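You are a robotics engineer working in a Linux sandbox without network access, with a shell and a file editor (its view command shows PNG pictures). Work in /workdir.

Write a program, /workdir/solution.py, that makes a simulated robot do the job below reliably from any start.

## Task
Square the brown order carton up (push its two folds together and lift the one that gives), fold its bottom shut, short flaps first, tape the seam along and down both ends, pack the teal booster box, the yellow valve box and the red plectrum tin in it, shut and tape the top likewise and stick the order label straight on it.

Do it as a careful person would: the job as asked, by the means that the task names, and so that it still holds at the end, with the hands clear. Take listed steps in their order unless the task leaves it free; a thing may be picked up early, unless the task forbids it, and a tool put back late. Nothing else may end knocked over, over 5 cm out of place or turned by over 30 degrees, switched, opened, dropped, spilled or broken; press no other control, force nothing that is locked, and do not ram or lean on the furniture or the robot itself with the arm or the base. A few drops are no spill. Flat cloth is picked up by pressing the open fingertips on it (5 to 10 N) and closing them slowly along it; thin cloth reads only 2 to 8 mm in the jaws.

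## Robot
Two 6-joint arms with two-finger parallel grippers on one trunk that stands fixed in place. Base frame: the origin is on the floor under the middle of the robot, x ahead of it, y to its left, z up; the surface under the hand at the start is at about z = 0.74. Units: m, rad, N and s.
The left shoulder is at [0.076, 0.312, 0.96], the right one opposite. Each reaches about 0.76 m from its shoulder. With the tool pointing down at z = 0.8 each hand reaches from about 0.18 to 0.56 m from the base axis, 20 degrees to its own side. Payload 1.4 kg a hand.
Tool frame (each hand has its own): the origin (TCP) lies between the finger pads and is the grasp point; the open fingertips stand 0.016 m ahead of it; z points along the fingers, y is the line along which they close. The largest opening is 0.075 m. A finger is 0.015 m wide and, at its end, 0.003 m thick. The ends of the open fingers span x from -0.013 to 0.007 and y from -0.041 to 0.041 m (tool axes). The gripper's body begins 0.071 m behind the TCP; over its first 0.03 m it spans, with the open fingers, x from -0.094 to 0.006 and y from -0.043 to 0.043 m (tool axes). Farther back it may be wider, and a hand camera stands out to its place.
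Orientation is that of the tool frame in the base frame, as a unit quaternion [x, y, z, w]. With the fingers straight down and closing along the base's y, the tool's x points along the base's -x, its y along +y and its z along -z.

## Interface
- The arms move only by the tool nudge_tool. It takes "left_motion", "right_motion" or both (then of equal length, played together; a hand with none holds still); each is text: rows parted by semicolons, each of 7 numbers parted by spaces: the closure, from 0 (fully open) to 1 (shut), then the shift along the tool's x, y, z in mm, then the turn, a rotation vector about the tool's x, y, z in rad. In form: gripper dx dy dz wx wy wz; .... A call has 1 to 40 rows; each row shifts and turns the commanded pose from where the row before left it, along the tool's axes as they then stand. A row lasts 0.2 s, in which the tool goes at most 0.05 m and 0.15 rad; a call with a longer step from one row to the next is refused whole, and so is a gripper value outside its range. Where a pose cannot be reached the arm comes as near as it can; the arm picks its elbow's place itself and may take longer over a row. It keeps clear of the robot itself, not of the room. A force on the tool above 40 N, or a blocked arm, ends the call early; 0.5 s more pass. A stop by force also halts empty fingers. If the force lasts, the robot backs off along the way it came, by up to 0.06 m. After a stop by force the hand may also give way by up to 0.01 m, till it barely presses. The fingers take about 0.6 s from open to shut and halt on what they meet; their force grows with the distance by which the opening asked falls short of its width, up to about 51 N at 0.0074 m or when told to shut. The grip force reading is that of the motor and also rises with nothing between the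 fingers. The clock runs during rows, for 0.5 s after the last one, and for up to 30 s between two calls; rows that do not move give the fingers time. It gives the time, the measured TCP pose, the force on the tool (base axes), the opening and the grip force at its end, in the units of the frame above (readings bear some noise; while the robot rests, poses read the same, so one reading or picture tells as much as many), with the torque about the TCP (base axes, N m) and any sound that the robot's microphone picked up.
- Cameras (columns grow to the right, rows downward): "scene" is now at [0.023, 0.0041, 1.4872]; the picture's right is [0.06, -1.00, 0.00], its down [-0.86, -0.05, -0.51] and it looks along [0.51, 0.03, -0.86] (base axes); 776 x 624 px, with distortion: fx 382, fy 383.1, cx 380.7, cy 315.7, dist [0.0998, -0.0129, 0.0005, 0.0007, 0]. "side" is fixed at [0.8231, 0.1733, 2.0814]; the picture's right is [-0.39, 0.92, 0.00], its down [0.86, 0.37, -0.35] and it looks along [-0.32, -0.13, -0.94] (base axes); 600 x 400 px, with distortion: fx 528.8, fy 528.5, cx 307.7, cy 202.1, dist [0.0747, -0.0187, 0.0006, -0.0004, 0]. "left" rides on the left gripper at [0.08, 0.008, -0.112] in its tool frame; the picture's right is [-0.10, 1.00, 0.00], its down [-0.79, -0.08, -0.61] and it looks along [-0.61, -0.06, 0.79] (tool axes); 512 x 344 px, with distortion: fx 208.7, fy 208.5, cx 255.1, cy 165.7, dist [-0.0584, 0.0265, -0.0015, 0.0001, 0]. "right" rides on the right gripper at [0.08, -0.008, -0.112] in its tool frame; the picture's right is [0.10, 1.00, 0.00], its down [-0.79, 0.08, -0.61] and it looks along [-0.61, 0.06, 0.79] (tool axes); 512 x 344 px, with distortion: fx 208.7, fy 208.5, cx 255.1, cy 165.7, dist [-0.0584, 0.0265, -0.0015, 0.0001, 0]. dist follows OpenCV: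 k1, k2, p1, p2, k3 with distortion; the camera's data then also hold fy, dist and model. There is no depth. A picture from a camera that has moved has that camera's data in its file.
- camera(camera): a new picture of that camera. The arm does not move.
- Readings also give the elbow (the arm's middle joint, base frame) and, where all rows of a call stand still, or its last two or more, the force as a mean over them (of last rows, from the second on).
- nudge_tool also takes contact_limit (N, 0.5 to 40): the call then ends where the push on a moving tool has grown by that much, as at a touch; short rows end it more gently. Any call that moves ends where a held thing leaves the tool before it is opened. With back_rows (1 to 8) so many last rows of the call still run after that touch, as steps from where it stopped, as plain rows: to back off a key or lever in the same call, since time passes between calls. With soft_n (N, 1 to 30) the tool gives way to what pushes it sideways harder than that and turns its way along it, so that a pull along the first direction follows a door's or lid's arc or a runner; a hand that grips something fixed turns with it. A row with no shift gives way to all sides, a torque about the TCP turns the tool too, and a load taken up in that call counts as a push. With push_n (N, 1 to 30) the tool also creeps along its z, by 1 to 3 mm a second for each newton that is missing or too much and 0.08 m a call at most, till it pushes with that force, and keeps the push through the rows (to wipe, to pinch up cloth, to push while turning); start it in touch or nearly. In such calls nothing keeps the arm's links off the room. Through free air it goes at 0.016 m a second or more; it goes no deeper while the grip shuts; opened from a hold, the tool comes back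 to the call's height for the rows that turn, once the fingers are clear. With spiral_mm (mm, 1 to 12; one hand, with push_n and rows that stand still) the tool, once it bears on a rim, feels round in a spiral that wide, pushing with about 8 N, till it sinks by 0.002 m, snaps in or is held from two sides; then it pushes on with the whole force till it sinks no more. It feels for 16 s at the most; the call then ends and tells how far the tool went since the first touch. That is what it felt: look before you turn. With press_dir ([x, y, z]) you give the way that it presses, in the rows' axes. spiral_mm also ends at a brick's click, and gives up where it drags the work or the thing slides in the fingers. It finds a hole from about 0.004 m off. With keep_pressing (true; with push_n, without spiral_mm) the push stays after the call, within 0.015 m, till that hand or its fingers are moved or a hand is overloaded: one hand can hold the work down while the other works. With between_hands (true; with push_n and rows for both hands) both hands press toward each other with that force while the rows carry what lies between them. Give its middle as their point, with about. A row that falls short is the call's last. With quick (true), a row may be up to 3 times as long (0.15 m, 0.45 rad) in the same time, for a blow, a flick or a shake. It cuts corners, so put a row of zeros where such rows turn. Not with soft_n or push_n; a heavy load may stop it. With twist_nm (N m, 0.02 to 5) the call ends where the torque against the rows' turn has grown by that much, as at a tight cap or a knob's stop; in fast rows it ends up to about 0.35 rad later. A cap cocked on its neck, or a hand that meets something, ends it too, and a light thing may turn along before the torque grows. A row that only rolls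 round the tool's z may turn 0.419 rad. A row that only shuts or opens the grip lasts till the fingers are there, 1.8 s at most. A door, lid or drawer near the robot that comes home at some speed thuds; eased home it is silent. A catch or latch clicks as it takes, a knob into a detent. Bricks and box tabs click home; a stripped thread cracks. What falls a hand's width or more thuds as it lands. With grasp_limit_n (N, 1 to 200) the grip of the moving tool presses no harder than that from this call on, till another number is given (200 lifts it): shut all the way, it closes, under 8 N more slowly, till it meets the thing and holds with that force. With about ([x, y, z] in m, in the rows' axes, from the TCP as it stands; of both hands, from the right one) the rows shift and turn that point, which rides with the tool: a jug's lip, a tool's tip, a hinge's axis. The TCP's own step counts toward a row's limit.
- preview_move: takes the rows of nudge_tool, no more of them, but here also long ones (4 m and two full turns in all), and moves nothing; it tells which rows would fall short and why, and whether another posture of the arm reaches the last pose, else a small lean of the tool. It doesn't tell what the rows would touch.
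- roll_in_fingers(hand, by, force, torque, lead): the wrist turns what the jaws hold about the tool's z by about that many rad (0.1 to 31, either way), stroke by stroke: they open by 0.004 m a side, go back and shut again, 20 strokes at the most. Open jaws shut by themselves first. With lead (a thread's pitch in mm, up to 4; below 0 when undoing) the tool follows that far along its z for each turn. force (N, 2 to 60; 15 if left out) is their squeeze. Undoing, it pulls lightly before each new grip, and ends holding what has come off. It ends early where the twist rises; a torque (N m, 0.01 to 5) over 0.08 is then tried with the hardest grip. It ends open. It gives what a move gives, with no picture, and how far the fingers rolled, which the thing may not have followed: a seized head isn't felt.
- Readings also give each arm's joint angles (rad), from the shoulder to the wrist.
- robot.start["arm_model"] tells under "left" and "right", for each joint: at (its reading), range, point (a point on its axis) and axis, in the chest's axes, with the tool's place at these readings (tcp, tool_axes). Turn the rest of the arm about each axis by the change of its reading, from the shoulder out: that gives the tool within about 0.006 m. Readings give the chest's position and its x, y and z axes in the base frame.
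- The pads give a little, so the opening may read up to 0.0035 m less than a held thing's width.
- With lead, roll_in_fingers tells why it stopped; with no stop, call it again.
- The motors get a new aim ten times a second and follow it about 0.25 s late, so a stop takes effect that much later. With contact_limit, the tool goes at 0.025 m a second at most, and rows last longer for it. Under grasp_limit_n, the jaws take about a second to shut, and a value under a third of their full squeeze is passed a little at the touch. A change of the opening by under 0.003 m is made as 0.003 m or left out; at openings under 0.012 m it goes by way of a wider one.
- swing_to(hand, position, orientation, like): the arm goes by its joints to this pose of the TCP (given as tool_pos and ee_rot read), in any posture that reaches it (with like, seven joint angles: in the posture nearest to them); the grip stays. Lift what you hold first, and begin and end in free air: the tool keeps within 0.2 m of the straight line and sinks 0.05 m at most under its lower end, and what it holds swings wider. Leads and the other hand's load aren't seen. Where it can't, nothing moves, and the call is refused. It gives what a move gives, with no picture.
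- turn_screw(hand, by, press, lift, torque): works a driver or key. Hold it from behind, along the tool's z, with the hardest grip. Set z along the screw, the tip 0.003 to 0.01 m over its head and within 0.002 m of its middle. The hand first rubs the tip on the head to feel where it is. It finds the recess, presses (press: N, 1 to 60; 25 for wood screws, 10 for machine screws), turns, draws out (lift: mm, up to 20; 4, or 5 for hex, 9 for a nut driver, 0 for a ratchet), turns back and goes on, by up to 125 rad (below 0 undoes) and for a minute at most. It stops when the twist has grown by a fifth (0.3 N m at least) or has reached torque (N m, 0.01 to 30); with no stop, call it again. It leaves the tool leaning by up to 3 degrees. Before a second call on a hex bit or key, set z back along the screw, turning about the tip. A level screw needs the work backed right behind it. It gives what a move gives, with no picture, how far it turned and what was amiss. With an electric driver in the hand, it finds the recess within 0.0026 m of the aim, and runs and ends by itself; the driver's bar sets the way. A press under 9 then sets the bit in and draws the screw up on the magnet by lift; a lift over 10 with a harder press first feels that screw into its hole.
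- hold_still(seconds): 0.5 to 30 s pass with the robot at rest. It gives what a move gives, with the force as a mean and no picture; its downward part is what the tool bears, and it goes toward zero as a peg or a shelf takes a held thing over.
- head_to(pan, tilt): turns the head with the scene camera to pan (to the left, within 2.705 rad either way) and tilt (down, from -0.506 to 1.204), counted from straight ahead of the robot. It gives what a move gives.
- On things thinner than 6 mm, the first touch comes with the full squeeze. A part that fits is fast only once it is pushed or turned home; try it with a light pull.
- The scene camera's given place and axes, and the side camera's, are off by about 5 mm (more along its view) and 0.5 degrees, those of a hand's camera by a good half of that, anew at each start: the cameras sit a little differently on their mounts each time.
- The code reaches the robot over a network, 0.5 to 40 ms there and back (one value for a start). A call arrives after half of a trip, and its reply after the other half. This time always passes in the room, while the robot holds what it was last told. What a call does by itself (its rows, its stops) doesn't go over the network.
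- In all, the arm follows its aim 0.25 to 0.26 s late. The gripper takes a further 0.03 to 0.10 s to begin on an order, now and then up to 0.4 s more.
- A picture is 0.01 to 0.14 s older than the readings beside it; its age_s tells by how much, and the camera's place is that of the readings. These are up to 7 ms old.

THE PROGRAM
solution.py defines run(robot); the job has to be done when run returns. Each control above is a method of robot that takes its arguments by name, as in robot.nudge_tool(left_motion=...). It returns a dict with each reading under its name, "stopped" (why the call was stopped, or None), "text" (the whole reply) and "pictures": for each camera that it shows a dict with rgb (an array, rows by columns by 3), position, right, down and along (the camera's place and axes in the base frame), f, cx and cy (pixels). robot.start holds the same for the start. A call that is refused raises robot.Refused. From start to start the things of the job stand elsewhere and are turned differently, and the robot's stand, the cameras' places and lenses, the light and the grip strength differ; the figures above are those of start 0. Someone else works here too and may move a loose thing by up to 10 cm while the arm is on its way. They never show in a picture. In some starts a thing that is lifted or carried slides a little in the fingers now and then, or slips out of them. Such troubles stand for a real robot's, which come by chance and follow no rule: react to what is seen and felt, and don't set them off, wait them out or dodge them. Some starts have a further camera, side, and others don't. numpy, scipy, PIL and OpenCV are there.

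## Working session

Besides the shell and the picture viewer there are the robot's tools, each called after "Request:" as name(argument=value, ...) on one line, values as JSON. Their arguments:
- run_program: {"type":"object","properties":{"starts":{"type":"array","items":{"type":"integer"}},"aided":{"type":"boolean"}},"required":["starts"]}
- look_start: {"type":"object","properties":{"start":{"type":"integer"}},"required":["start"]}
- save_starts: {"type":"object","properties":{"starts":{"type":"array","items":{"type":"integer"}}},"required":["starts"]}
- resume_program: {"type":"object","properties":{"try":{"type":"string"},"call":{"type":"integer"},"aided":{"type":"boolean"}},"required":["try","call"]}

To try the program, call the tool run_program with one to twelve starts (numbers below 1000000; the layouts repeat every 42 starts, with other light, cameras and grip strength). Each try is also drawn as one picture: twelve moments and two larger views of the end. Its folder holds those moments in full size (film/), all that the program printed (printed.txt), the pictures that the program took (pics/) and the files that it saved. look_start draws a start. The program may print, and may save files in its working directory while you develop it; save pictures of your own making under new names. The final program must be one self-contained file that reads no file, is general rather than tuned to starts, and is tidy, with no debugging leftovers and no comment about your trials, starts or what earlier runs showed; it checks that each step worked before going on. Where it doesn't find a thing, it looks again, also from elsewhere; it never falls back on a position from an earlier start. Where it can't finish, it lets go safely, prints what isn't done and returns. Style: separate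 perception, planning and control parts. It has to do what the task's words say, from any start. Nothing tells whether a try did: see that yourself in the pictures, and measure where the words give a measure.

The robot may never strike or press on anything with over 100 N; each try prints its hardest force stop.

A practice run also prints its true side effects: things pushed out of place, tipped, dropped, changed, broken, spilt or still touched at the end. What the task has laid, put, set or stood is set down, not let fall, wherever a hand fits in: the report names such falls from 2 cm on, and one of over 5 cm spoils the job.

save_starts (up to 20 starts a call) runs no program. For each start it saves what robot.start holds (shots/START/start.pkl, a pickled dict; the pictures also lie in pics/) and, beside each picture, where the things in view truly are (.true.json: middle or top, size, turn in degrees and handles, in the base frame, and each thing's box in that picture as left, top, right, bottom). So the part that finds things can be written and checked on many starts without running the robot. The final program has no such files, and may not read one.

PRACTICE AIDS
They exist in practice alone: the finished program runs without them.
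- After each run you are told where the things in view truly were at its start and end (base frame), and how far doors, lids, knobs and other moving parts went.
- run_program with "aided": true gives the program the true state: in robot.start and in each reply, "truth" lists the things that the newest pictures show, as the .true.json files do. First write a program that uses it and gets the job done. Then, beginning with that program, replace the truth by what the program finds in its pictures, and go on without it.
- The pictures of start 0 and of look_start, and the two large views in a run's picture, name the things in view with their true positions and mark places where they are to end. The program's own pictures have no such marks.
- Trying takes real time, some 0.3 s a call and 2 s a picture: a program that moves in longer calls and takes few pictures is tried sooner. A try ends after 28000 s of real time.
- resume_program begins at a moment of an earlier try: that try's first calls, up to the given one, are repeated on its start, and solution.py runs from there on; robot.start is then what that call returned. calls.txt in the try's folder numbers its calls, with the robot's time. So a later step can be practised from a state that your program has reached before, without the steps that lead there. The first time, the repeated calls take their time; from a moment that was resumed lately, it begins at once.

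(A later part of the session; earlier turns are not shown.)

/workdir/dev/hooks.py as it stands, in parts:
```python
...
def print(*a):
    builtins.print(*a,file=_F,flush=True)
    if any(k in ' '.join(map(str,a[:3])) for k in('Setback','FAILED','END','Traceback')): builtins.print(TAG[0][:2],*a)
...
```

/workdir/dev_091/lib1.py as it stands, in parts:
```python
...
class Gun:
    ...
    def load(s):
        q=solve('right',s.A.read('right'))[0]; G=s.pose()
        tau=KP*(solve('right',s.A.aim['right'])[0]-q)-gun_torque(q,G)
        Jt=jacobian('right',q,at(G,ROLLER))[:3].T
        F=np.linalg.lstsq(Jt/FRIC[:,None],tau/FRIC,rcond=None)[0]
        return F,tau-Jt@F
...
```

```bash
cd /workdir; for s in 1001 1003 1007 41; do echo == $s; sed -n '/^7:/,$p' runs/092_start$s/detail.txt | grep -v '> carton\|packing \[\|turning\|turned\|item_is_inside' | sed -E 's/np.int64//g' | cut -c1-190; done; python3 - <<'E'
import pickle,glob
for f in sorted(glob.glob('/workdir/runs/092_start*/log.pkl')):
    L=[l for l in pickle.load(open(f,'rb')) if 'goal' in l]
    print(f.split('/')[-2],[max(l['state'][h+'_grasp_force'] for l in L) for h in ('left','right')])
E
```

```text
== 1001
7:packing the teal booster box 590.0 real 982
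   > item 590.0 [349 325 765] -84 err [1 3 0] -1 0.992
   > item_at_hand 615.8 [348 324 765] -83 err [0 2 0] 0 0.879 0.879 0.878
   T 618.1 [0.348, 0.322, 0.765] 0 plan [-3  2  0] tips [32 39 -2] [ 30 -36  -1] [0.429, 0.332, 0.746] grip 0.0 [ 1 -3  0]
   T 619.7 [0.349, 0.323, 0.765] 0 plan [-2  0  0] tips [32 28 -3] [ 31 -27  -2] [0.429, 0.332, 0.746] grip 40.8 [ 1 -3 -1]
   teal booster box width 0.0547 tilt 0 ((1), (0), (0)) [ 0.001 -0.003 -0.001]
   down 632.6 [0.359, -0.087, 0.792] 152.0 90 bb=90 fb=90 lb=91 lw=88 rb=90 miss [3 0 2] [-3 -1  9] F [ 0  0 -1] [ 2 -1 -5]
      teal booster box [-29.  35.  28.] 2 4 [0.744, 0.792]
      order label [334.  29.  75.] -45 0 [0.814, 0.816]
8:packing the yellow valve box 641.8 real 1074
   > item 641.8 [431 333 764] -83 err [1 1 0] 0 0.989
   > item_at_hand 663.0 [432 333 762] -83 err [ 2  1 -2] 0 0.996 0.996 0.996
   T 665.3 [0.43, 0.332, 0.764] 0 plan [-1  1  0] tips [46 37 -2] [ 45 -30  -2] [0.429, 0.332, 0.746] grip 0.0 [ 3 -3  0]
   T 667.7 [0.432, 0.333, 0.764] 0 plan [-1 -1  0] tips [47 20 -2] [ 46 -19  -2] [0.429, 0.332, 0.746] grip 22.2 [ 3 -3  0]
   yellow valve box width 0.0391 tilt 0 ((1), (0), (0)) [ 0.003 -0.003 -0.   ]
   down 681.1 [0.36, -0.086, 0.792] 153.0 90 bb=90 fb=90 lb=91 lw=88 rb=90 miss [ 4 -3  5] [-4 -2 11] F [-1  0 -2] [ 2 -1 -6]
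      teal booster box [-28.  31.  28.] 1 4 [0.744, 0.792]
      yellow valve box [-44. -49.  27.] 6 0 [0.747, 0.787]
      order label [333.  28.  75.] -45 0 [0.814, 0.816]
9:packing the red plectrum tin 690.9 real 1157
   > item 690.9 [515 343 755] -84 err [4 1 0] -1 0.964
   > item_at_hand 709.9 [511 348 754] -84 err [ 0  6 -1] -1 0.662 0.662 0.662
   T 712.2 [0.511, 0.342, 0.755] 0 plan [0 4 0] tips [ 13 -28  -1] [13 47  0] [0.429, 0.332, 0.746] grip 0.0 [5 1 3]
   T 714.0 [0.518, 0.344, 0.755] 0 plan [ 1 -3  0] tips [ 14 -25  -2] [16 27 -1] [0.429, 0.332, 0.746] grip 35.8 [5 1 2]
   red plectrum tin width 0.0519 tilt 25 ((-1), (24), (0)) [0.005 0.001 0.002]
   down 726.6 [0.357, -0.091, 0.792] 152.0 90 bb=90 fb=90 lb=91 lw=88 rb=90 miss [2 0 6] [-4 -2 11] F [ 1 -1 -3] [ 2 -1 -7]
      teal booster box [-28.  32.  28.] 1 4 [0.744, 0.792]
      yellow valve box [-44. -49.  27.] 6 0 [0.747, 0.787]
      red plectrum tin [ 70. -38.  18.] 2 0 [0.747, 0.769]
      order label [332.  36.  75.] -45 0 [0.814, 0.816]
END 736.1 real 1237
== 1003
7:packing the teal booster box 580.4 real 944
   > item 580.4 [404 301 765] -90 err [1 1 0] 0 0.9
   > item 580.4 [404 302 765] -91 err [1 2 0] -1 0.909
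   > item_at_hand 605.8 [403 299 765] -90 err [ 0 -1  0] 0 0.676 0.677 0.676
   T 608.0 [0.403, 0.3, 0.765] 0 plan [-2  1  0] tips [27 41  2] [ 26 -34   2] [0.485, 0.3, 0.746] grip 0.0 [2 0 3]
   T 609.6 [0.405, 0.301, 0.765] 0 plan [-1  0  0] tips [28 27  0] [ 26 -28   0] [0.485, 0.3, 0.746] grip 42.0 [1 1 2]
   teal booster box width 0.0547 tilt 0 ((1), (-9), (0)) [0.001 0.001 0.002]
  ! 612.0 stopped in row 5 (left hand): the held thing left the tool; the commanded pose is now the measured one
Setback at 612 s: stopped in row 5 (left hand): the held thing left the tool; the commanded pose is now the measured one.
   lost aim left (np.float64(0.0009459731845124434), np.float64(0.5840403001568973))
   > item 623.8 [412 293 765] -90 err [2 0 0] -1 0.955
   > item_at_hand 644.2 [411 293 763] -89 err [ 1  0 -2] 0 0.678 0.677 0.677
   T 646.5 [0.41, 0.293, 0.765] 0 plan [0 2 0] tips [29 39  0] [ 28 -36   0] [0.485, 0.3, 0.746] grip 0.0 [-1  2  1]
   T 648.1 [0.412, 0.293, 0.765] 0 plan [0 0 0] tips [29 27 -1] [ 28 -28  -1] [0.485, 0.3, 0.746] grip 43.5 [0 1 1]
   teal booster box width 0.0547 tilt 0 ((1), (-3), (0)) [-0.     0.001  0.001]
  ! 650.5 stopped in row 5 (left hand): the held thing left the tool; the commanded pose is now the measured one
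Setback at 650 s: stopped in row 5 (left hand): the held thing left the tool; the commanded pose is now the measured one.
   lost aim left (np.float64(0.0026572638029452246), np.float64(0.6858126856708724))
   > item 662.3 [417 284 765] -86 err [ 4  2 -4] 2 0.937
   > item_at_hand 682.7 [413 281 765] -89 err [ 0 -1 -4] -1 0.62 0.622 0.62
   T 685.1 [0.413, 0.282, 0.769] 4 plan [-2  4 -4] tips [29 38 -8] [ 32 -36  -7] [0.485, 0.3, 0.746] grip 0.0 [-4 -2 -3]
   T 686.7 [0.414, 0.283, 0.769] 4 plan [-1  3 -4] tips [31 27 -8] [ 32 -28  -8] [0.485, 0.3, 0.746] grip 41.7 [-4 -2 -3]
   teal booster box width 0.0552 tilt 0 ((1), (0), (0)) [-0.004 -0.002 -0.003]
   down 699.3 [0.374, -0.079, 0.792] 155.0 90 bb=90 fb=90 lb=90 lw=88 rb=92 miss [-1 -1 -1] [0 0 0] F [0 1 0] [0 0 0]
      teal booster box [-28.  32.  28.] -2 4 [0.744, 0.792]
      order label [286. -37.  75.] -70 0 [0.814, 0.816]
8:packing the yellow valve box 708.2 real 1147
   > item 708.2 [487 300 764] -91 err [1 0 0] -1 0.922
   > item 708.2 [487 301 764] -91 err [1 1 0] -1 0.935
   > item_at_hand 729.9 [486 299 763] -90 err [ 0 -1 -1] 0 0.997 0.997 0.997
   T 732.3 [0.486, 0.3, 0.764] 0 plan [-1  1  0] tips [43 31 -5] [ 41 -36  -5] [0.485, 0.3, 0.746] grip 0.0 [-3  1 -2]
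   T 734.7 [0.485, 0.3, 0.764] 0 plan [-1  2  0] tips [42 19 -6] [ 41 -20  -6] [0.485, 0.3, 0.746] grip 21.3 [-2  1 -3]
   yellow valve box width 0.0391 tilt 0 ((1), (-3), (0)) [-0.002  0.001 -0.003]
   down 748.2 [0.375, -0.079, 0.792] 155.0 90 bb=90 fb=90 lb=90 lw=88 rb=90 miss [-3 -1  7] [-1  1 -1] F [ 0  0 -3] [0 0 0]
      teal booster box [-28.  29.  28.] -2 3 [0.744, 0.792]
      yellow valve box [-40. -47.  27.] 5 0 [0.747, 0.787]
      order label [285. -38.  75.] -70 0 [0.814, 0.816]
9:packing the red plectrum tin 757.3 real 1228
   > item 757.3 [570 300 755] -91 err [2 0 0] -1 0.968
   > item 757.3 [571 300 755] -89 err [3 0 0] 1 0.966
   > item_at_hand 775.3 [565 305 755] -90 err [-3  5  0] 0 0.59 0.59 0.59
   T 777.5 [0.568, 0.3, 0.755] 0 plan [0 3 0] tips [ 16 -37  -8] [15 38  0] [0.485, 0.3, 0.746] grip 0.1 [-4 -2 -1]
   T 779.4 [0.57, 0.301, 0.755] 0 plan [1 1 0] tips [ 17 -27  -8] [17 25 -2] [0.486, 0.3, 0.746] grip 36.0 [-3 -2 -2]
   red plectrum tin width 0.0529 tilt 25 ((-1), (24), (-6)) [-0.003 -0.002 -0.002]
   down 791.6 [0.373, -0.082, 0.792] 155.0 90 bb=90 fb=90 lb=90 lw=88 rb=90 miss [-1 -2  3] [-1  1 -1] F [ 1  0 -3] [0 0 0]
      teal booster box [-27.  30.  28.] -2 3 [0.744, 0.792]
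      yellow valve box [-39. -47.  27.] 5 0 [0.747, 0.787]
      red plectrum tin [ 70. -37.  18.] 1 0 [0.747, 0.769]
      order label [286. -33.  75.] -70 0 [0.814, 0.816]
END 801.0 real 1299
== 1007
7:packing the teal booster box 613.5 real 991
   > item 613.5 [472 312 765] -60 err [2 1 0] 0 1.0
   > item 648.9 [472 313 765] -61 err [2 2 0] -1 0.965
   > item_at_hand 662.4 [467 312 764] -60 err [-3  1 -1] 0 0.374 0.293 0.373
   T 664.8 [0.47, 0.311, 0.765] 0 plan [0 3 0] tips [-32 -30   1] [-32  45   2] [0.541, 0.351, 0.746] grip 0.1 [3 3 3]
   T 666.4 [0.474, 0.312, 0.765] 0 plan [-1 -1  0] tips [-32 -28   1] [-34  28   1] [0.541, 0.351, 0.746] grip 40.4 [2 2 2]
   teal booster box width 0.0554 tilt 0 ((-1), (0), (0)) [0.002 0.002 0.002]
   down 681.1 [0.421, 0.009, 0.792] 130.0 90 bb=90 fb=90 lb=93 lw=89 rb=91 miss [5 0 7] [-1 -4  8] F [ 0  0 -1] [ 1  0 -4]
      teal booster box [-27.  43.  28.] -2 4 [0.744, 0.792]
      order label [321. 106.  75.] -54 0 [0.814, 0.816]
8:packing the yellow valve box 690.0 real 1114
   > item 690.0 [544 353 764] -61 err [2 2 0] -1 0.841
   > item_at_hand 733.8 [541 354 764] -62 err [-1  3  0] -2 0.927 0.975 0.925
   T 736.2 [0.542, 0.351, 0.764] 0 plan [-1  2  0] tips [45 40  7] [ 44 -28   0] [0.541, 0.351, 0.746] grip 0.1 [2 1 5]
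   T 738.6 [0.544, 0.353, 0.764] 2 plan [0 0 0] tips [45 21  3] [ 44 -19  -2] [0.541, 0.351, 0.746] grip 21.6 [1 1 2]
   yellow valve box width 0.0405 tilt 0 ((1), (3), (6)) [0.001 0.001 0.002]
   down 751.3 [0.472, -0.001, 0.792] 170.0 90 bb=90 fb=90 lb=93 lw=89 rb=90 miss [0 3 3] [-2 -4  9] F [ 0  0 -2] [ 1  0 -5]
      teal booster box [-24.  35.  28.] -4 4 [0.744, 0.792]
      yellow valve box [-49. -46.  27.] 4 0 [0.747, 0.787]
9:packing the red plectrum tin 760.1 real 1231
   > item 760.1 [617 394 755] -61 err [4 2 0] -1 0.908
   drawn 775.0 [0.471, -0.004, 0.792] 168.0 90 bb=90 lb=93 miss [7 6 4] [-2 -4  9] F [-2 -2 -3] [ 1  0 -5]
   > item 780.7 [568 376 755] -59 err [1 1 0] 0 0.848
   > item_at_hand FAILED the thing is not there [-0.386]
Setback at 795 s: the thing is not there.
   > item_at_hand FAILED the thing is not there [-0.381]
Setback at 826 s: the thing is not there.
   > item_at_hand 854.2 [569 374 753] -60 err [ 2 -1 -2] -1 0.661 0.66 0.659
   T 856.5 [0.567, 0.375, 0.755] 0 plan [0 1 0] tips [-14  42  16] [-14 -30  -8] [0.541, 0.351, 0.746] grip 0.1 [0 0 7]
   T 858.5 [0.574, 0.377, 0.755] 0 plan [-2 -6  0] tips [-17  26  11] [-14 -26  -7] [0.542, 0.351, 0.746] grip 34.4 [2 1 5]
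   red plectrum tin width 0.0543 tilt 25 ((1), (24), (18)) [0.002 0.001 0.005]
   down 871.0 [0.471, -0.004, 0.792] 168.0 90 bb=90 fb=90 lb=90 lw=89 rb=90 miss [ 3  2 14] [0 1 2] F [ 2 -2 -6] [ 0 -1 -2]
      teal booster box [-26.  37.  28.] -3 4 [0.744, 0.792]
      yellow valve box [-48. -45.  27.] 5 0 [0.747, 0.787]
      red plectrum tin [ 70. -39.  18.] -3 0 [0.747, 0.769]
END 880.2 real 1417
== 41
7:packing the teal booster box 601.2 real 996
   > item 601.2 [472 312 765] -60 err [2 1 0] 0 0.983
   > item_at_hand 652.1 [470 312 765] -60 err [0 1 0] 0 0.893 0.893 0.894
   T 654.4 [0.47, 0.311, 0.765] 0 plan [1 2 0] tips [46 37  3] [ 45 -37   3] [0.541, 0.351, 0.746] grip 0.1 [-1 -2  3]
   T 655.9 [0.47, 0.311, 0.765] 0 plan [1 2 0] tips [46 28  2] [ 45 -27   2] [0.541, 0.351, 0.746] grip 40.8 [-1 -2  3]
   teal booster box width 0.0549 tilt 6 ((1), (6), (0)) [-0.001 -0.002  0.003]
   down 669.1 [0.449, -0.065, 0.792] -180.0 90 bb=90 fb=90 lb=90 lw=88 rb=90 miss [-3  1  4] [-2 -3  8] F [ 0  0 -1] [ 1  0 -4]
      teal booster box [-38.  39.  28.] -1 0 [0.747, 0.789]
8:packing the yellow valve box 678.0 real 1125
   > item 678.0 [543 352 764] -61 err [1 1 0] 0 0.903
   > item_at_hand 696.0 [545 350 763] -60 err [ 3 -1 -1] 1 0.984 0.981 0.981
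   T 698.2 [0.542, 0.351, 0.764] 0 plan [0 1 0] tips [49 35  6] [ 49 -32   2] [0.541, 0.351, 0.746] grip 0.1 [ 1 -4  6]
   T 700.6 [0.541, 0.351, 0.764] 0 plan [0 2 0] tips [49 21  1] [ 49 -18  -1] [0.541, 0.351, 0.746] grip 23.1 [ 0 -3  2]
   yellow valve box width 0.0394 tilt 0 ((1), (6), (3)) [-0.    -0.003  0.002]
   down 713.6 [0.45, -0.063, 0.792] -179.0 90 bb=90 fb=90 lb=90 lw=88 rb=90 miss [-1 -1  9] [-2 -3  9] F [ 0  0 -2] [ 1  0 -5]
      teal booster box [-35.  32.  28.] -3 0 [0.747, 0.789]
      yellow valve box [-55. -47.  27.] 1 0 [0.747, 0.787]
9:packing the red plectrum tin 722.5 real 1205
   > item 722.5 [617 393 755] -62 err [4 1 0] -1 0.977
   drawn 737.0 [0.449, -0.068, 0.792] 179.0 90 bb=90 lw=88 miss [1 2 2] [-3 -3  9] F [-2 -1 -4] [ 1  0 -5]
   > item 742.6 [564 370 755] -59 err [1 0 0] 0 0.948
   > item_at_hand 755.4 [566 368 753] -59 err [ 3 -2 -2] 0 0.604 0.602 0.604
   T 757.5 [0.564, 0.37, 0.755] 0 plan [0 0 0] tips [-13  38  15] [-14 -34  -9] [0.541, 0.351, 0.746] grip 0.0 [-2 -1  6]
   T 759.3 [0.565, 0.37, 0.755] 0 plan [ 0 -1  0] tips [-14  27  10] [-13 -25  -7] [0.541, 0.351, 0.746] grip 35.3 [-1 -1  4]
   red plectrum tin width 0.0539 tilt 25 ((1), (24), (18)) [-0.001 -0.001  0.004]
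   down 772.5 [0.449, -0.069, 0.792] 178.0 90 bb=90 fb=90 lb=90 lw=88 rb=90 miss [ 0 -1 13] [-3 -3  9] F [ 2 -2 -5] [ 1  0 -5]
      teal booster box [-37.  32.  28.] -2 0 [0.747, 0.789]
      yellow valve box [-56. -48.  27.] 1 0 [0.747, 0.787]
      red plectrum tin [ 63. -44.  18.] -4 0 [0.747, 0.769]
END 781.7 real 1297
092_start1001 [60.1, 60.8]
092_start1003 [53.2, 53.7]
092_start1007 [59.7, 59.7]
092_start41 [59.6, 59.7]
```

```bash
cd /workdir && ls dev && wc -l dev/*.py && grep -n "SQUEEZE" dev/*.py && grep -n "draw_nearer\|out_of_reach\|def drawing" dev/*.py
```

```text
aid.py
at.py
core.py
core_v1.py
dry.py
e1.py
e10.py
e11.py
e12.py
e13.py
e14.py
e15.py
e16.py
e17.py
e18.py
e19.py
e2.py
e20.py
e21.py
e22.py
e23.py
e24.py
e25.py
e26.py
e27.py
e28.py
e29.py
e3.py
e30.py
e31.py
e32.py
e33.py
e34.py
e35.py
e36.py
e37.py
e38.py
e39.py
e4.py
e40.py
e41.py
e5.py
e6.py
e7.py
e8.py
e9.py
ed.py
eyes.py
eyes_true.py
fin.py
fric.py
head.py
hooks.py
kin.py
lg.py
lg2.py
lg3.py
lib0.py
lib1.py
lint.py
main.py
mk.py
mk2.py
mk3.py
mont.py
moves.py
plan.py
q.py
s1.py
s2.py
s3.py
s4.py
smoke.py
steps.py
stiff.py
stiff2.py
things.py
vision.py
vt.py
x1.py
x2.py
x3.py
x4.py
x5.py
    52 dev/aid.py
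    16 dev/at.py
   496 dev/core.py
   291 dev/core_v1.py
    88 dev/dry.py
    32 dev/e1.py
    21 dev/e10.py
    14 dev/e11.py
    30 dev/e12.py
    42 dev/e13.py
    18 dev/e14.py
    29 dev/e15.py
    21 dev/e16.py
    34 dev/e17.py
    17 dev/e18.py
    22 dev/e19.py
    36 dev/e2.py
    30 dev/e20.py
    29 dev/e21.py
    19 dev/e22.py
    23 dev/e23.py
    16 dev/e24.py
    21 dev/e25.py
    10 dev/e26.py
    52 dev/e27.py
    25 dev/e28.py
    25 dev/e29.py
    14 dev/e3.py
    32 dev/e30.py
    29 dev/e31.py
    26 dev/e32.py
    17 dev/e33.py
    18 dev/e34.py
    30 dev/e35.py
    42 dev/e36.py
    10 dev/e37.py
    15 dev/e38.py
    22 dev/e39.py
    14 dev/e4.py
    25 dev/e40.py
    22 dev/e41.py
    11 dev/e5.py
    22 dev/e6.py
     3 dev/e7.py
    14 dev/e8.py
    18 dev/e9.py
     5 dev/ed.py
   180 dev/eyes.py
    84 dev/eyes_true.py
    12 dev/fin.py
    16 dev/fric.py
     6 dev/head.py
   175 dev/hooks.py
    27 dev/kin.py
    10 dev/lg.py
    10 dev/lg2.py
    14 dev/lg3.py
    89 dev/lib0.py
   173 dev/lib1.py
    15 dev/lint.py
    13 dev/main.py
    22 dev/mk.py
    21 dev/mk2.py
    17 dev/mk3.py
    17 dev/mont.py
   461 dev/moves.py
   131 dev/plan.py
     8 dev/q.py
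    46 dev/s1.py
    18 dev/s2.py
    15 dev/s3.py
    10 dev/s4.py
    51 dev/smoke.py
   651 dev/steps.py
    12 dev/stiff.py
    12 dev/stiff2.py
    27 dev/things.py
   503 dev/vision.py
    45 dev/vt.py
    24 dev/x1.py
    28 dev/x2.py
    29 dev/x3.py
    15 dev/x4.py
    24 dev/x5.py
  4909 total
dev/steps.py:546:        arms.jaws(left=0, rest=2, squeeze=SQUEEZE[name])
dev/things.py:24:SQUEEZE = {'red plectrum tin': 40, 'teal booster box': 45, 'yellow valve box': 25}     # N; the valve is fragile
dev/moves.py:365:    def out_of_reach(self):
dev/moves.py:369:    def drawing(self, done, press=0.0, up=0.0):
dev/steps.py:516:        if plan.out_of_reach():
dev/steps.py:517:            self.draw_nearer(plan)
dev/steps.py:522:    def draw_nearer(self, plan):
```

```bash
cd /workdir && sed -n 470,651p dev/steps.py && sed -n 300,400p dev/moves.py && cat dev/things.py
```

```text
        arms.move(left=[lane.beside_the_tape(0.005), lane.beside_the_tape(0, 18)], step=0.01)
        self.tape_near_end(lane)
        whole = taken and 'snap' not in arms.sounds
        self.cut_tape(lane)
        arms.move(left=[lane.beside_the_tape(0), lane.beside_the_tape(0.04), lane.beside_the_tape(0.07).shifted(-0.08 * lane.across)], step=0.02)
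        self.withdraw('left')
        arms.move(right=[lane.gun(lane.WALL + 0.025, 0.05, 25), lane.gun(-0.03, 0.06, 25, aside=0.13)], step=0.02)
        self.park_gun()
        self.look_at_carton()
        check(whole, 'the tape tore')
        check(self.eyes.seam_is_taped(self.carton, self.level), 'the tape does not cover the seam')

    # ---------------------------------------------------------------- turning over and packing
    def turn_over(self):
        arms = self.arms
        self.carton, quarters = self.eyes.overturning_carton(yaw_of(self.carton))
        if quarters == 0:
            self.slide_carton(self.spot, 0.035, 10)
        if quarters != 2:
            plan = Flip(self.carton, quarters)
            arms.opening.update(left=0, right=0)
            self.approach_carton(**plan.clear(plan.middle[0]))
            arms.both([plan.walls(off=0.04)], step=0.02)
            self.feel_walls(plan)
            arms.both([plan.walls(off=0.008), plan.clasp(*plan.stages[0], off=0.008)], step=0.01)
            for stage in plan.stages:
                arms.both([plan.clasp(*stage, 4.5)], step=0.008, rest=1)
                flpeek(stage, plan)
            arms.both([plan.clasp(*plan.stages[-1], off=0.025)], step=0.012)
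            arms.both([plan.clear(0)])
            self.withdraw()
            self.carton, quarters = self.eyes.overturning_carton(yaw_of(self.carton))
            check(quarters == 2, 'the carton did not swing right round')
        self.level = UPRIGHT
        self.look_at_carton()

    def plan_item(self, name):
        """Makes room for the left hand beside the item. None if the item is no longer outside the carton."""
        self.look_at_carton()
        try:
            item = self.eyes.item(name, self.gun, *[self.carton] * (name in self.lifted))
        except Failed:
            if name in self.lifted:
                return None
            raise
        plan = plan_packing(self.crowded_room(), name, item, self.carton)
        if plan.out_of_reach():
            self.draw_nearer(plan)
            plan = plan_packing(self.crowded_room(), name, self.eyes.item(name, self.gun), self.carton)
        self.turn_carton(plan.C, 0.012, 5)
        return plan_packing(self.room, name, self.eyes.item(name, self.gun), self.carton, movable=False)

    def draw_nearer(self, plan):
        """Along the tray, under a fingertip."""
        arms = self.arms
        arms.opening['left'] = 0
        arms.swing(left=plan.drawing(0, up=Room.FURNITURE - TABLE))
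        arms.move(left=plan.drawing(0, up=0.012), step=0.02)
        arms.move(left=[plan.drawing(0, press=2), plan.drawing(0, press=4), plan.drawing(1, press=4)], step=0.008, rest=1)
        peek('drawn')
        arms.move(left=[plan.drawing(1, up=0.01), plan.drawing(1, up=Room.FURNITURE - TABLE)], step=0.02)
        self.withdraw('left')

    def pack(self, name):
        arms, plan = self.arms, self.plan_item(name)
        if plan is None:
            return
        arms.opening['left'] = min(JAWS, plan.size[1] + 0.028)
        arms.swing(left=plan.raised(Room.FURNITURE + 0.03))
        arms.move(left=shifted(plan.pick, 0.06 * Z), step=0.02, rest=1)
        seen = self.eyes.item_at_hand(name, plan.item)
        check(near(seen, plan.item, 0.025, 12), 'the %s was moved' % name)
        plan.item = plan.item if near(seen, plan.item, 0.012, 5) else seen
        way = plan.way_in()
        arms.move(left=[shifted(plan.pick, 0.035 * Z), plan.pick], step=0.012, rest=1)
        tpeek(name, plan)
        arms.jaws(left=0, rest=2, squeeze=SQUEEZE[name])
        tpeek(name, plan)
        width = arms.width('left')
        say(name, 'width', width, 'tilt', plan.tilt, plan.manner, arms.miss('left'))
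        check(abs(width - plan.size[1:]).min() < 0.007, 'the hand missed the ' + name)
        self.lifted.add(name)
        arms.load['left'] = (1.0, plan.held[:3, 3])
        try:
            arms.move(left=shifted(plan.pick, 0.06 * Z), step=0.015)
            arms.move(left=plan.raised(way[0][2, 3]))
            self.approach_carton(left=way[0])
            arms.move(left=way[1:3], step=0.02)
            arms.move(left=way[3:], step=0.01, rest=1)
            peek('down')
            check(np.linalg.norm(arms.miss('left')) < 0.038, 'the %s does not go down' % name)
        except Failed:
            if arms.width('left') > width - 0.01:
                self.take_back(plan, way[0][2, 3])
            raise
        finally:
            arms.load['left'] = NO_LOAD
        arms.jaws(left=width + 0.012, rest=2)
        arms.move(left=way[-2:1:-1], step=0.02, rest=1)
        inside = self.eyes.item_is_inside(name, self.carton)
        ipeek()
        arms.move(left=way[1::-1], step=0.02)
        self.withdraw('left')
        check(inside, 'the %s is not in the carton' % name)

    def take_back(self, plan, height):
        """Sets the held item down where it came from."""
        T = self.arms.pose('left')
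        self.arms.move(left=shifted(T, (height - T[2, 3]) * Z), step=0.02)
        self.arms.swing(left=plan.raised(height))
        self.arms.move(left=[shifted(plan.pick, 0.05 * Z), plan.pick], step=0.015)

    # ---------------------------------------------------------------- the label
    def plan_label(self):
        """Makes room for the right hand between the carton and the feeder. The carton turns less than the fingertips do."""
        for most in (4, 12, 12):
            plan = plan_labelling(self.crowded_room(), self.eyes.label(), self.carton)
            say('plan', plan.C[:2, 3], yaw_of(plan.C), plan.roll, plan.swivel, plan.cost())
            if plan.C is self.carton:
                return plan
            beyond = np.clip(yaw_of(plan.C) - yaw_of(self.carton), -most, most)
            self.drag(drag_shut_carton(self.carton, plan.C @ pose(ZERO, turn(Z, beyond))))
            self.look_at_carton(plan.C)
        return plan_labelling(self.crowded_room(), self.eyes.label(), self.carton, movable=False)

    def peel_label(self, plan):
        arms = self.arms
        arms.opening['right'] = 0.046
        arms.swing(right=plan.way_to_pinch()[0])
        seen = self.eyes.label_at_hand(plan.label)
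        check(near(seen, plan.label, 0.025, 12), 'the label was moved')
        plan.label = pose(seen[:3, 3], plan.label[:3, :3])
        _, before, pinch = plan.way_to_pinch()
        arms.strive(right=before, rounds=2)
        check(not self.eyes.label_is_gone(plan.label), 'the label was moved')
        arms.strive(right=pinch, within=0.002, rounds=2)
        arms.jaws(right=0, rest=2)
        peek('pinch')
        say('width', arms.width('right'))
        if arms.width('right') > 0.0025:
            arms.jaws(right=0.046, rest=2)
            arms.move(right=before, step=0.012)
            raise Failed('the hand has caught the feeder')
        arms.move(right=plan.peeling(), step=0.006)
        arms.relax()
        check(self.eyes.label_is_gone(plan.label), 'the hand missed the label')

    def hold_label(self, plan):
        self.arms.opening['left'] = 0
        self.arms.swing(left=plan.press(0.01, up=0.05))
        self.arms.move(left=[plan.press(0.01, up=0.01), plan.press(0.01, 6)], step=0.01, rest=1)

    def lay_label(self, plan):
        arms = self.arms
        arms.swing(right=plan.lay(42, 0.04), step=0.02)
        ipeek('right')
        ipeek('scene')
        arms.move(right=[plan.lay(slope) for slope in (42, 30, 18, 8, 4)], step=0.006, rest=1)
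        self.hold_label(plan)
        arms.jaws(right=0.012, rest=2)
        arms.move(right=plan.way_out()[0], step=0.005)
        arms.move(right=plan.way_out()[1])
        self.withdraw('right')

    def stick_label(self):
        self.look_at_carton()
        if self.peeled and self.eyes.label_on(self.carton) is not None:
            plan = Labelling(None, self.carton)
            self.hold_label(plan)
        else:
            plan = self.plan_label()
            self.peel_label(plan)
            self.peeled = True
            self.lay_label(plan)
        self.arms.move(left=[plan.press(along, 5) for along in (0.05, -0.055)], step=0.012, rest=1)
        self.arms.move(left=[plan.press(-0.055), plan.press(-0.055, up=0.07)])
        self.withdraw()
        ipeek('scene')
        self.look_at_carton()
        label = self.eyes.label_on(self.carton)
        check(label is not None, 'the label is not on the carton')
        check(abs(yaw_of(label)) < 10, 'the label is not straight')
    return turn(along, lean) @ pointing(along, 90 - tilt)


def gap_to_carton(balls, C, height):
    """From a hand whose balls have their middles at these places."""
    return (outside(np.abs(at(inv(C), balls) - height / 2 * Z) - (END, FLANK, height / 2)) - HAND_BALLS[:, 3]).min(axis=-1)


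def moving_cost(room, C, spot):
    gaps = [room.gap(blend(C, spot, f), (-END, -FLANK), (END, FLANK)) for f in (0.5, 1)]
    front, (distance, angle) = at(spot, corners((-END, -FLANK, 0), (END, FLANK, 0)))[:, 0].min(), apart(C, spot)
    return lack(*gaps, front + 0.04 - room.edge, wanted=0.02) + 0.6 * (distance > 0) + (distance / 0.12) ** 2 + (angle / 60) ** 2


class Packing:
    """The left hand takes an item across its width and sets it on the carton's floor. The hand is nearly as long as
    the carton, so an item that goes to an end is held off its middle. A manner tells which way along the item the
    hand faces as it picks, its tilt and its lean."""
    PLACES = {'teal booster box': (-0.031, 1, 0),                    # where along the carton, in which row, the least tilt
              'yellow valve box': (-0.044, -1, 0),
              'red plectrum tin': (0.065, -1, 25)}

    def __init__(self, name, item, C, manner=(1, 0, 0)):
        self.item, self.C, self.manner, self.size = item, C, manner, ITEMS[name]
        self.place, self.row, least = self.PLACES[name]
        self.tilt = next((deg for deg in range(least, 45, 2) if leeway('left', self._tool(1, 1, 0.05, deg)) > 0.06), 45)
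        self.off_middle = min(self._station(self.tilt) - self.place, self.size[0] / 2 - 0.009)
        self.shortfall = self._station(self.tilt) - self.off_middle - self.place

    @staticmethod
    def _station(tilt):
        """How far ahead the hand has to be for its camera to clear the near flap."""
        return 0.042 if tilt >= 25 else 0.08 * cos(tilt) + 0.112 * sin(tilt) - 0.083

    def picking(self, way, tilt, lean):
        along, height = way * self.item[:3, 0], self.size[2] / 2 + 0.016 - min(0.022, self.size[2] - 0.005)
        return pose(self.item[:3, 3] + self.off_middle * along + height * Z, tilted(along, tilt, lean))

    @property
    def pick(self):
        return self.picking(*self.manner)

    @property
    def held(self):
        way, tilt, _ = self.manner
        return inv(self.picking(way, tilt, 0)) @ pose(self.item[:3, 3], axes(Z, x=way * self.item[:3, 0]))

    def _tool(self, ahead, aside, z, tilt):
        s = self._station(tilt) - (1 - ahead) * np.interp(tilt, (0, 10, 25), (-0.005, 0, 0.01))
        lateral = aside * self.row * (WIDTH / 2 - self.size[1] / 2 - 0.016)
        return pose(at(self.C, (s, lateral, z)), tilted(self.C[:3, 0], tilt, 12 * aside * self.row))

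    def _holding(self, ahead, aside, z):
        """With the item's lowest corner at this height."""
        for tilt in range(self.tilt, 60):
            T = self._tool(ahead, aside, z, self.tilt)
            T = pose(T[:3, 3], self._tool(ahead, aside, z, tilt)[:3, :3])
            T = shifted(T, (T[2, 3] - at(T @ self.held, corners(-self.size / 2, self.size / 2))[:, 2].min()) * Z)
            if leeway('left', T) > 0.05:
                break
        return T

    def way_in(self):
        return [self._holding(*stage) for stage in ((0, 0, UPRIGHT + FLAP + 0.025), (0, 0, 0.14), (0, 0.3, 0.09), (1, 1, 0.06), (1, 1, FLOOR))]

    def out_of_reach(self):
        """Leaning far, the hand would have one fingertip on the tray and the other too high to hold the item."""
        return JAWS * sin(abs(self.manner[2])) > self.size[2] - 0.008

    def drawing(self, done, press=0.0, up=0.0):
        """A fingertip on the item, which it draws sideways towards the robot."""
        outward = unit((self.item[:3, 3] - shoulder('left')) * (1, 1, 0))
        way = -self.item[:3, 1] * np.sign(self.item[:3, 1] @ outward)
        place = self.item[:3, 3] + 0.06 * done * way + (self.size[2] / 2 + up) * Z
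        return touch(place, eased('left', place, pointing(outward, 52)), press * (0.4 * done * way - Z))

    def raised(self, height):
        """Above the tray."""
        place = self.pick[:3, 3] * (1, 1, 0) + height * Z
        return pose(place, eased('left', place, self.pick[:3, :3], ZERO))


def plan_packing(room, name, item, C, movable=True):
    """How to take the item, and where the carton has to stand to be out of that hand's way and within its reach."""
    manners = np.array(list(itertools.product((1, -1), range(-21, 46, 3), range(-21, 22, 3))))
    picks = list(itertools.starmap(Packing(name, item, C).picking, manners))
    balls = np.array([balls_of(T) for T in picks])
    margins = np.array([min(leeway('left', shifted(T, up * Z)) for up in (0, 0.06)) for T in picks])
    awkward = 5 * lack(margins, wanted=0.1) + lack(room.gap_to_hand(balls), wanted=0.01) + abs(manners[:, 2]) / 10
    spots = [flat_pose(x, y, deg) for x in np.arange(0.34, 0.49, 0.02) for y in np.arange(-0.13, 0.08, 0.01) for deg in range(-50, 1, 10)]
    best, least = None, np.inf
    for price, spot in sorted(((moving_cost(room, C, spot), spot) for spot in [C] + spots * movable), key=lambda pair: pair[0]):
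        if price >= least:
            break
        plan = Packing(name, item, spot)
        costs = (price + awkward + ((plan.tilt - Packing.PLACES[name][2]) / 8) ** 2 + (plan.shortfall / 0.008) ** 2
                 + ((manners[:, 1] - plan.tilt) / 12) ** 2 + 3 * lack(gap_to_carton(balls, spot, UPRIGHT + FLAP)))
        if costs.min() < least:
            best, least, plan.manner = plan, costs.min(), tuple(manners[costs.argmin()])
    say('packing', best.C[:2, 3], yaw_of(best.C), best.tilt, best.manner, least)
    return best


# ======================================================================================
# The things of the job
# ======================================================================================
# The carton's frame lies on the table, x along the long walls. Its origin is under the middle of the
# carton, or of the lower long wall while the carton is still flat or lies as a tube.
LENGTH, WIDTH, HEIGHT, FLAP, BOARD = 0.22, 0.15, 0.10, 0.075, 0.0035
END, FLANK = LENGTH / 2 + BOARD, WIDTH / 2 + BOARD         # from the middle to the outer faces
BOTTOM_UP, UPRIGHT = 0.1775, 0.105                         # height of the upper long flaps' hinges
FLOOR = 0.008                                              # height of the upright carton's floor

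# The gun's frame is in the middle of its handle, x towards its head, z up while it lies on the table.
GUN_LEVEL, GUN_WEIGHT = TABLE + 0.029, 4.0
GUN_BALANCE, GUN_BUTT = np.array([0.11, 0.01, 0.0]), np.array([-0.06, 0.0, 0.0])
ROLL, ROLL_RADIUS = np.array([0.1295, 0.026, 0.0]), 0.0535
ROLLER, ROLLER_RADIUS = np.array([0.2355, -0.0335, 0.0]), 0.012
TAILS = {BOTTOM_UP: 0.055, UPRIGHT: 0.04}                  # of tape down each end wall: the two tapes must not meet

# Items and label have their frames in their middles, x along their length (away from the robot, for the label).
ITEMS = {'red plectrum tin': np.array([0.085, 0.052, 0.022]),
         'teal booster box': np.array([0.105, 0.055, 0.042]),
         'yellow valve box': np.array([0.100, 0.040, 0.040])}
SQUEEZE = {'red plectrum tin': 40, 'teal booster box': 45, 'yellow valve box': 25}     # N; the valve is fragile
TRAY_LEVEL = TABLE + 0.004
LABEL, LABEL_LEVEL = np.array([0.114, 0.076, 0.0]), TABLE + 0.075
CLEAR = TABLE + BOTTOM_UP + FLAP + 0.02                    # nothing of the job stands this high
```

```bash
cd /workdir && grep -n -i "teal\|left the tool\|Setback\|slip" runs/092_start1003/detail.txt | cut -c1-260 | head -40; echo; for r in runs/091_start*; do echo $r; grep -i "setback" $r/printed.txt | cut -c1-160; done
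```

```text
130:7:packing the teal booster box 580.4 real 944
138:   teal booster box width 0.0547 tilt 0 (np.int64(1), np.int64(-9), np.int64(0)) [0.001 0.001 0.002]
139:  ! 612.0 stopped in row 5 (left hand): the held thing left the tool; the commanded pose is now the measured one
140:Setback at 612 s: stopped in row 5 (left hand): the held thing left the tool; the commanded pose is now the measured one.
148:   teal booster box width 0.0547 tilt 0 (np.int64(1), np.int64(-3), np.int64(0)) [-0.     0.001  0.001]
149:  ! 650.5 stopped in row 5 (left hand): the held thing left the tool; the commanded pose is now the measured one
150:Setback at 650 s: stopped in row 5 (left hand): the held thing left the tool; the commanded pose is now the measured one.
160:   teal booster box width 0.0552 tilt 0 (np.int64(1), np.int64(0), np.int64(0)) [-0.004 -0.002 -0.003]
163:      teal booster box [-28.  32.  28.] -2 4 [0.744, 0.792]
178:      teal booster box [-28.  29.  28.] -2 3 [0.744, 0.792]
194:      teal booster box [-27.  30.  28.] -2 3 [0.744, 0.792]

runs/091_start1000
Setback at 167 s: the fingertip slipped over the fold.
runs/091_start1001
runs/091_start1002
runs/091_start1003
Setback at 727 s: the hand missed the red plectrum tin.
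runs/091_start1004
runs/091_start1005
Setback at 158 s: the fingertip slipped over the fold.
Setback at 205 s: the fingertip slipped over the fold.
runs/091_start1006
Setback at 161 s: the fingertip slipped over the fold.
Setback at 1013 s: stopped in row 7 (right hand): the held thing left the tool; the commanded pose is now the measured one.
runs/091_start1007
Setback at 506 s: stopped in row 6 (right hand): the held thing left the tool; the commanded pose is now the measured one.
Setback at 872 s: the hand missed the red plectrum tin.
Setback at 904 s: the hand missed the red plectrum tin.
Setback at 939 s: stopped in row 2 (left hand): the arm was blocked (hand on something outside); the commanded pose is now the measured one.
Setback at 972 s: stopped in row 2 (left hand): the arm was blocked (hand on something outside); the commanded pose is now the measured one.
Setback at 1004 s: stopped in row 2 (left hand): the arm was blocked (hand on something outside); the commanded pose is now the measured one.
Setback at 1035 s: stopped in row 2 (left hand): the arm was blocked (hand on something outside); the commanded pose is now the measured one.
Setback at 1069 s: stopped in row 2 (left hand): the arm was blocked (hand on something outside); the commanded pose is now the measured one.
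Setback at 1103 s: stopped in row 2 (left hand): the arm was blocked (hand on something outside); the commanded pose is now the measured one.
runs/091_start1008
runs/091_start1009
Setback at 158 s: the fingertip slipped over the fold.
runs/091_start1010
Setback at 156 s: the fingertip slipped over the fold.
Setback at 206 s: the fingertip slipped over the fold.
Setback at 258 s: the fingertip slipped over the fold.
runs/091_start1011
```

```bash
cd /workdir && cat dev/main.py dev/head.py && grep -n "def jaws" -A22 dev/core.py && sed -n 1,140p dev/steps.py
```

```text
def run(robot):
    job = Job(robot)
    steps = job.steps()
    for index, (_, step) in enumerate(steps):
        try:
            job.attempt(step)
        except Exception as trouble:                                 # whatever it is, the hands must end clear
            print('Stopped: %s. Not done: %s.' % (trouble, '; '.join(name for name, _ in steps[index:])))
            job.give_up()
            return
    print('The carton is packed, taped and labelled.')
"""Sets up the order carton, packs it, tapes it shut and labels it.

The parts, in this order: geometry, the arms, the things of the job, perception (Picture, the finders, Eyes),
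planning (where the work is done and how the hands are held) and control (Job). Lengths are in m, forces in N, and
angles in degrees, except those of the joints.
"""
467:    def jaws(self, rest=1, squeeze=200, **openings):
468-        self.opening.update(openings)
469-        return self._play({h: [self.goal[h]] * rest for h in openings}, grasp_limit_n=squeeze)
470-
471-    def wait(self, seconds):
472-        self.state = self.robot.hold_still(seconds=seconds)
473-
474-    def insist(self, hand, gain=0.8, most=(0.06, 0.06, 0.06, 0.2, 0.2, 0.1)):
475-        """Adds what the joints still lack to the commands that follow."""
476-        lack = self._posture(hand, self.goal[hand]) - self.joints(hand)
477-        self.trim[hand] = np.clip(self.trim[hand] + gain * lack, -np.array(most), most)
478-
479-    def strive(self, within=0.004, rounds=3, step=0.012, **goals):
480-        """Goes to the goals against something that yields, pushing harder for as long as a tip falls short."""
481-        self.move(step=step, rest=1, **goals)
482-        for _ in range(rounds):
483-            short = max(np.linalg.norm(self.miss(h)) for h in goals)
484-            for hand in goals:
485-                self.insist(hand)
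486-            if short < within:
487-                return True
488-            self.move(rest=1, **goals)
489-        return False


# ======================================================================================
# Control
# ======================================================================================
class Job:
    """Each step looks, plans, acts and checks its result. One that fails its check is begun anew."""
    TRIES = 8

    def __init__(self, robot):
        self.arms = Arms(robot)
        self.eyes = Eyes(robot, self.arms)
        self.room = self.spot = self.landing = self.crosswise = self.parking = None
        self.carton = self.flaps = self.gun = self.gun_home = self.gun_grip = None
        self.level, self.lifted, self.unyielding, self.jammed, self.peeled = BOTTOM_UP, set(), [], False, False
        self.crease, self.squeeze = -0.0005, 23                      # where (m, upward) and how hard (N) the right fold is pushed

    def steps(self):
        def shutting(end):
            return [('folding the short flaps of the ' + end, self.fold_short_flaps),
                    ('folding the long flaps of the ' + end, self.fold_long_flaps), ('taping the ' + end, self.tape)]

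        return [('finding the things', self.survey), ('squaring the carton up', self.square_up),
                ('standing the carton on end', self.stand_up), *shutting('bottom'), ('turning the carton over', self.turn_over),
                *[('packing the ' + name, functools.partial(self.pack, name)) for name in Packing.PLACES], *shutting('top'),
                ('putting the tape gun back', self.put_gun_back), ('sticking the label on', self.stick_label)]

    def attempt(self, step):
        for tries_left in reversed(range(self.TRIES)):
            try:
                return step()
            except Failed as trouble:
                print('Setback at %.0f s: %s.' % (self.arms.state['t'], trouble))
                self.let_go()
                if not tries_left:
                    raise

    def let_go(self):
        """Lifts both hands clear from wherever they are, and lays the gun down if it is still held."""
        arms = self.arms
        arms.relax()
        if self.gun_grip is not None and arms.width('right') < 0.012:
            self.gun_grip, arms.load['right'] = None, NO_LOAD
        free = HANDS if self.gun_grip is None else ('left',)
        with contextlib.suppress(Failed):
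            arms.opening.update({h: min(JAWS, arms.width(h) + 0.015) for h in free})
            arms.move(rest=3, **{h: arms.pose(h) for h in HANDS})
        for hand in HANDS:
            with contextlib.suppress(Failed):
                T, point = arms.pose(hand), NAIL if hand in free else at(inv(self.gun_grip), ROLLER)
                above = shifted(T, max(0.0, CLEAR - at(T, point)[2]) * Z)
                arms.move(step=0.02, **{hand: pose(above[:3, 3], eased(hand, above[:3, 3], T[:3, :3], ZERO))})
        with contextlib.suppress(Failed):
            self.withdraw(*free)
            if self.gun_grip is not None:
                self.park_gun()

    def give_up(self):
        self.let_go()
        if self.parking is not None and not near(self.gun, self.gun_home, 0.03, 15):
            with contextlib.suppress(Failed):
                self.attempt(self.put_gun_back)

    def withdraw(self, *hands):
        self.arms.relax()
        unsure = set(self.arms.unsure)
        self.arms.swing(**{h: resting(h) for h in hands or HANDS})
        for hand in hands or HANDS:
            if hand in unsure or not near(self.arms.pose(hand), resting(hand), 0.012, 4):
                say('lost aim', hand, apart(self.arms.pose(hand), resting(hand)))
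                self.arms.find_aim(hand)
                self.arms.unsure -= unsure & {hand}

    def approach_carton(self, **goals):
        check(self.arms.swing(**goals), 'the hands cannot get to the carton')
        check(not self.eyes.carton_has_moved(), 'the carton was moved')

    def look_at_carton(self, expected=None):
        self.carton, self.flaps = self.eyes.carton(self.level, yaw_of(self.carton if expected is None else expected))

    def survey(self):
        self.withdraw()
        self.eyes.calibrate_head()
        self.gun_home = self.gun = self.eyes.gun()
        self.room = self.eyes.room(self.gun).plus(at(self.eyes.label(), FEEDER_OUTLINE))
        for hand in HANDS:
            with contextlib.suppress(Failed):
                self.attempt(functools.partial(self.calibrate, hand))
        self.spot = plan_work_spot(self.crowded_room())
        self.landing = plan_crosswise(self.crowded_room(), self.spot, leeway_to_stand_up)
        self.crosswise = plan_crosswise(self.crowded_room(), self.spot, leeway_at_short_flaps)
        self.parking = plan_parking(self.room, self.gun_home, self.spot)
        say('spot', *[v for C in (self.spot, self.landing, self.crosswise) for v in (C[:2, 3], yaw_of(C))])

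    def calibrate(self, hand):
        """The hand looks at the flat carton from all sides, which tells how its arm's readings are off."""
        before, sights = self.eyes.tube()[0], []
        for posture in SIGHTING:
            self.arms.swing(**{hand: forward(hand, posture)})
            self.arms.wait(0.5)
            sights.append(self.eyes.sight(hand))
        self.withdraw(hand)
        check(near(self.eyes.tube()[0], before, 0.004, 1.5), 'the carton was moved')
        self.arms.correct(hand, self.eyes.misreading(hand, sights))

    def crowded_room(self):
        return self.room.plus(at(self.gun, GUN_OUTLINE))

    # ---------------------------------------------------------------- setting the carton up
    def drag(self, drag):
        arms = self.arms
        arms.opening.update(left=0, right=0)
        self.approach_carton(**drag.goals(0, up=0.07))
        arms.both([drag.goals(0, up=0.012)], step=0.02)
        arms.both([drag.goals(0, press=2), drag.goals(0, drag.press)], step=0.008)
        arms.both([drag.goals(done, drag.press, drag.pull) for done in np.linspace(0, 1, 7)], step=0.01, rest=1)
        arms.both([drag.goals(1, press=3), drag.goals(1, up=0.01), drag.goals(1, up=0.07)], step=0.02)
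        self.withdraw()

    def straighten_blank(self):
        for _ in range(3):
            target = plan_blank_spot(self.crowded_room(), self.carton)
            if near(self.carton, target, 0.008, 3):
                return
            self.drag(drag_blank(self.carton, target))
            self.carton, _ = self.eyes.tube()

    def push_folds(self, plan, stages, rise):
        """Tells how far apart the two hands end."""
        for angle, force in stages:
            self.arms.opening['right'] = plan.opening(angle)
            self.arms.both([plan.push(angle, force, rise)], step=0.008, rest=1)
            peek(angle)
        return np.linalg.norm(self.arms.tip('right', plan.pad(angle)) - self.arms.tip('left', plan.STOP))

    def meet_right_fold(self, plan):
        """Feels the table, and brings the fingertip to the fold at the height of its crease. Tells how much too high it is read."""
        arms = self.arms
        arms.move(left=plan.stop(press=1, back=0.014), right=plan.beside(2, plan.AWAY, -0.008, press=2.5), step=0.008, rest=1)
        rise = aim = arms.miss('right', plan.pad(0))[2] + self.crease
```

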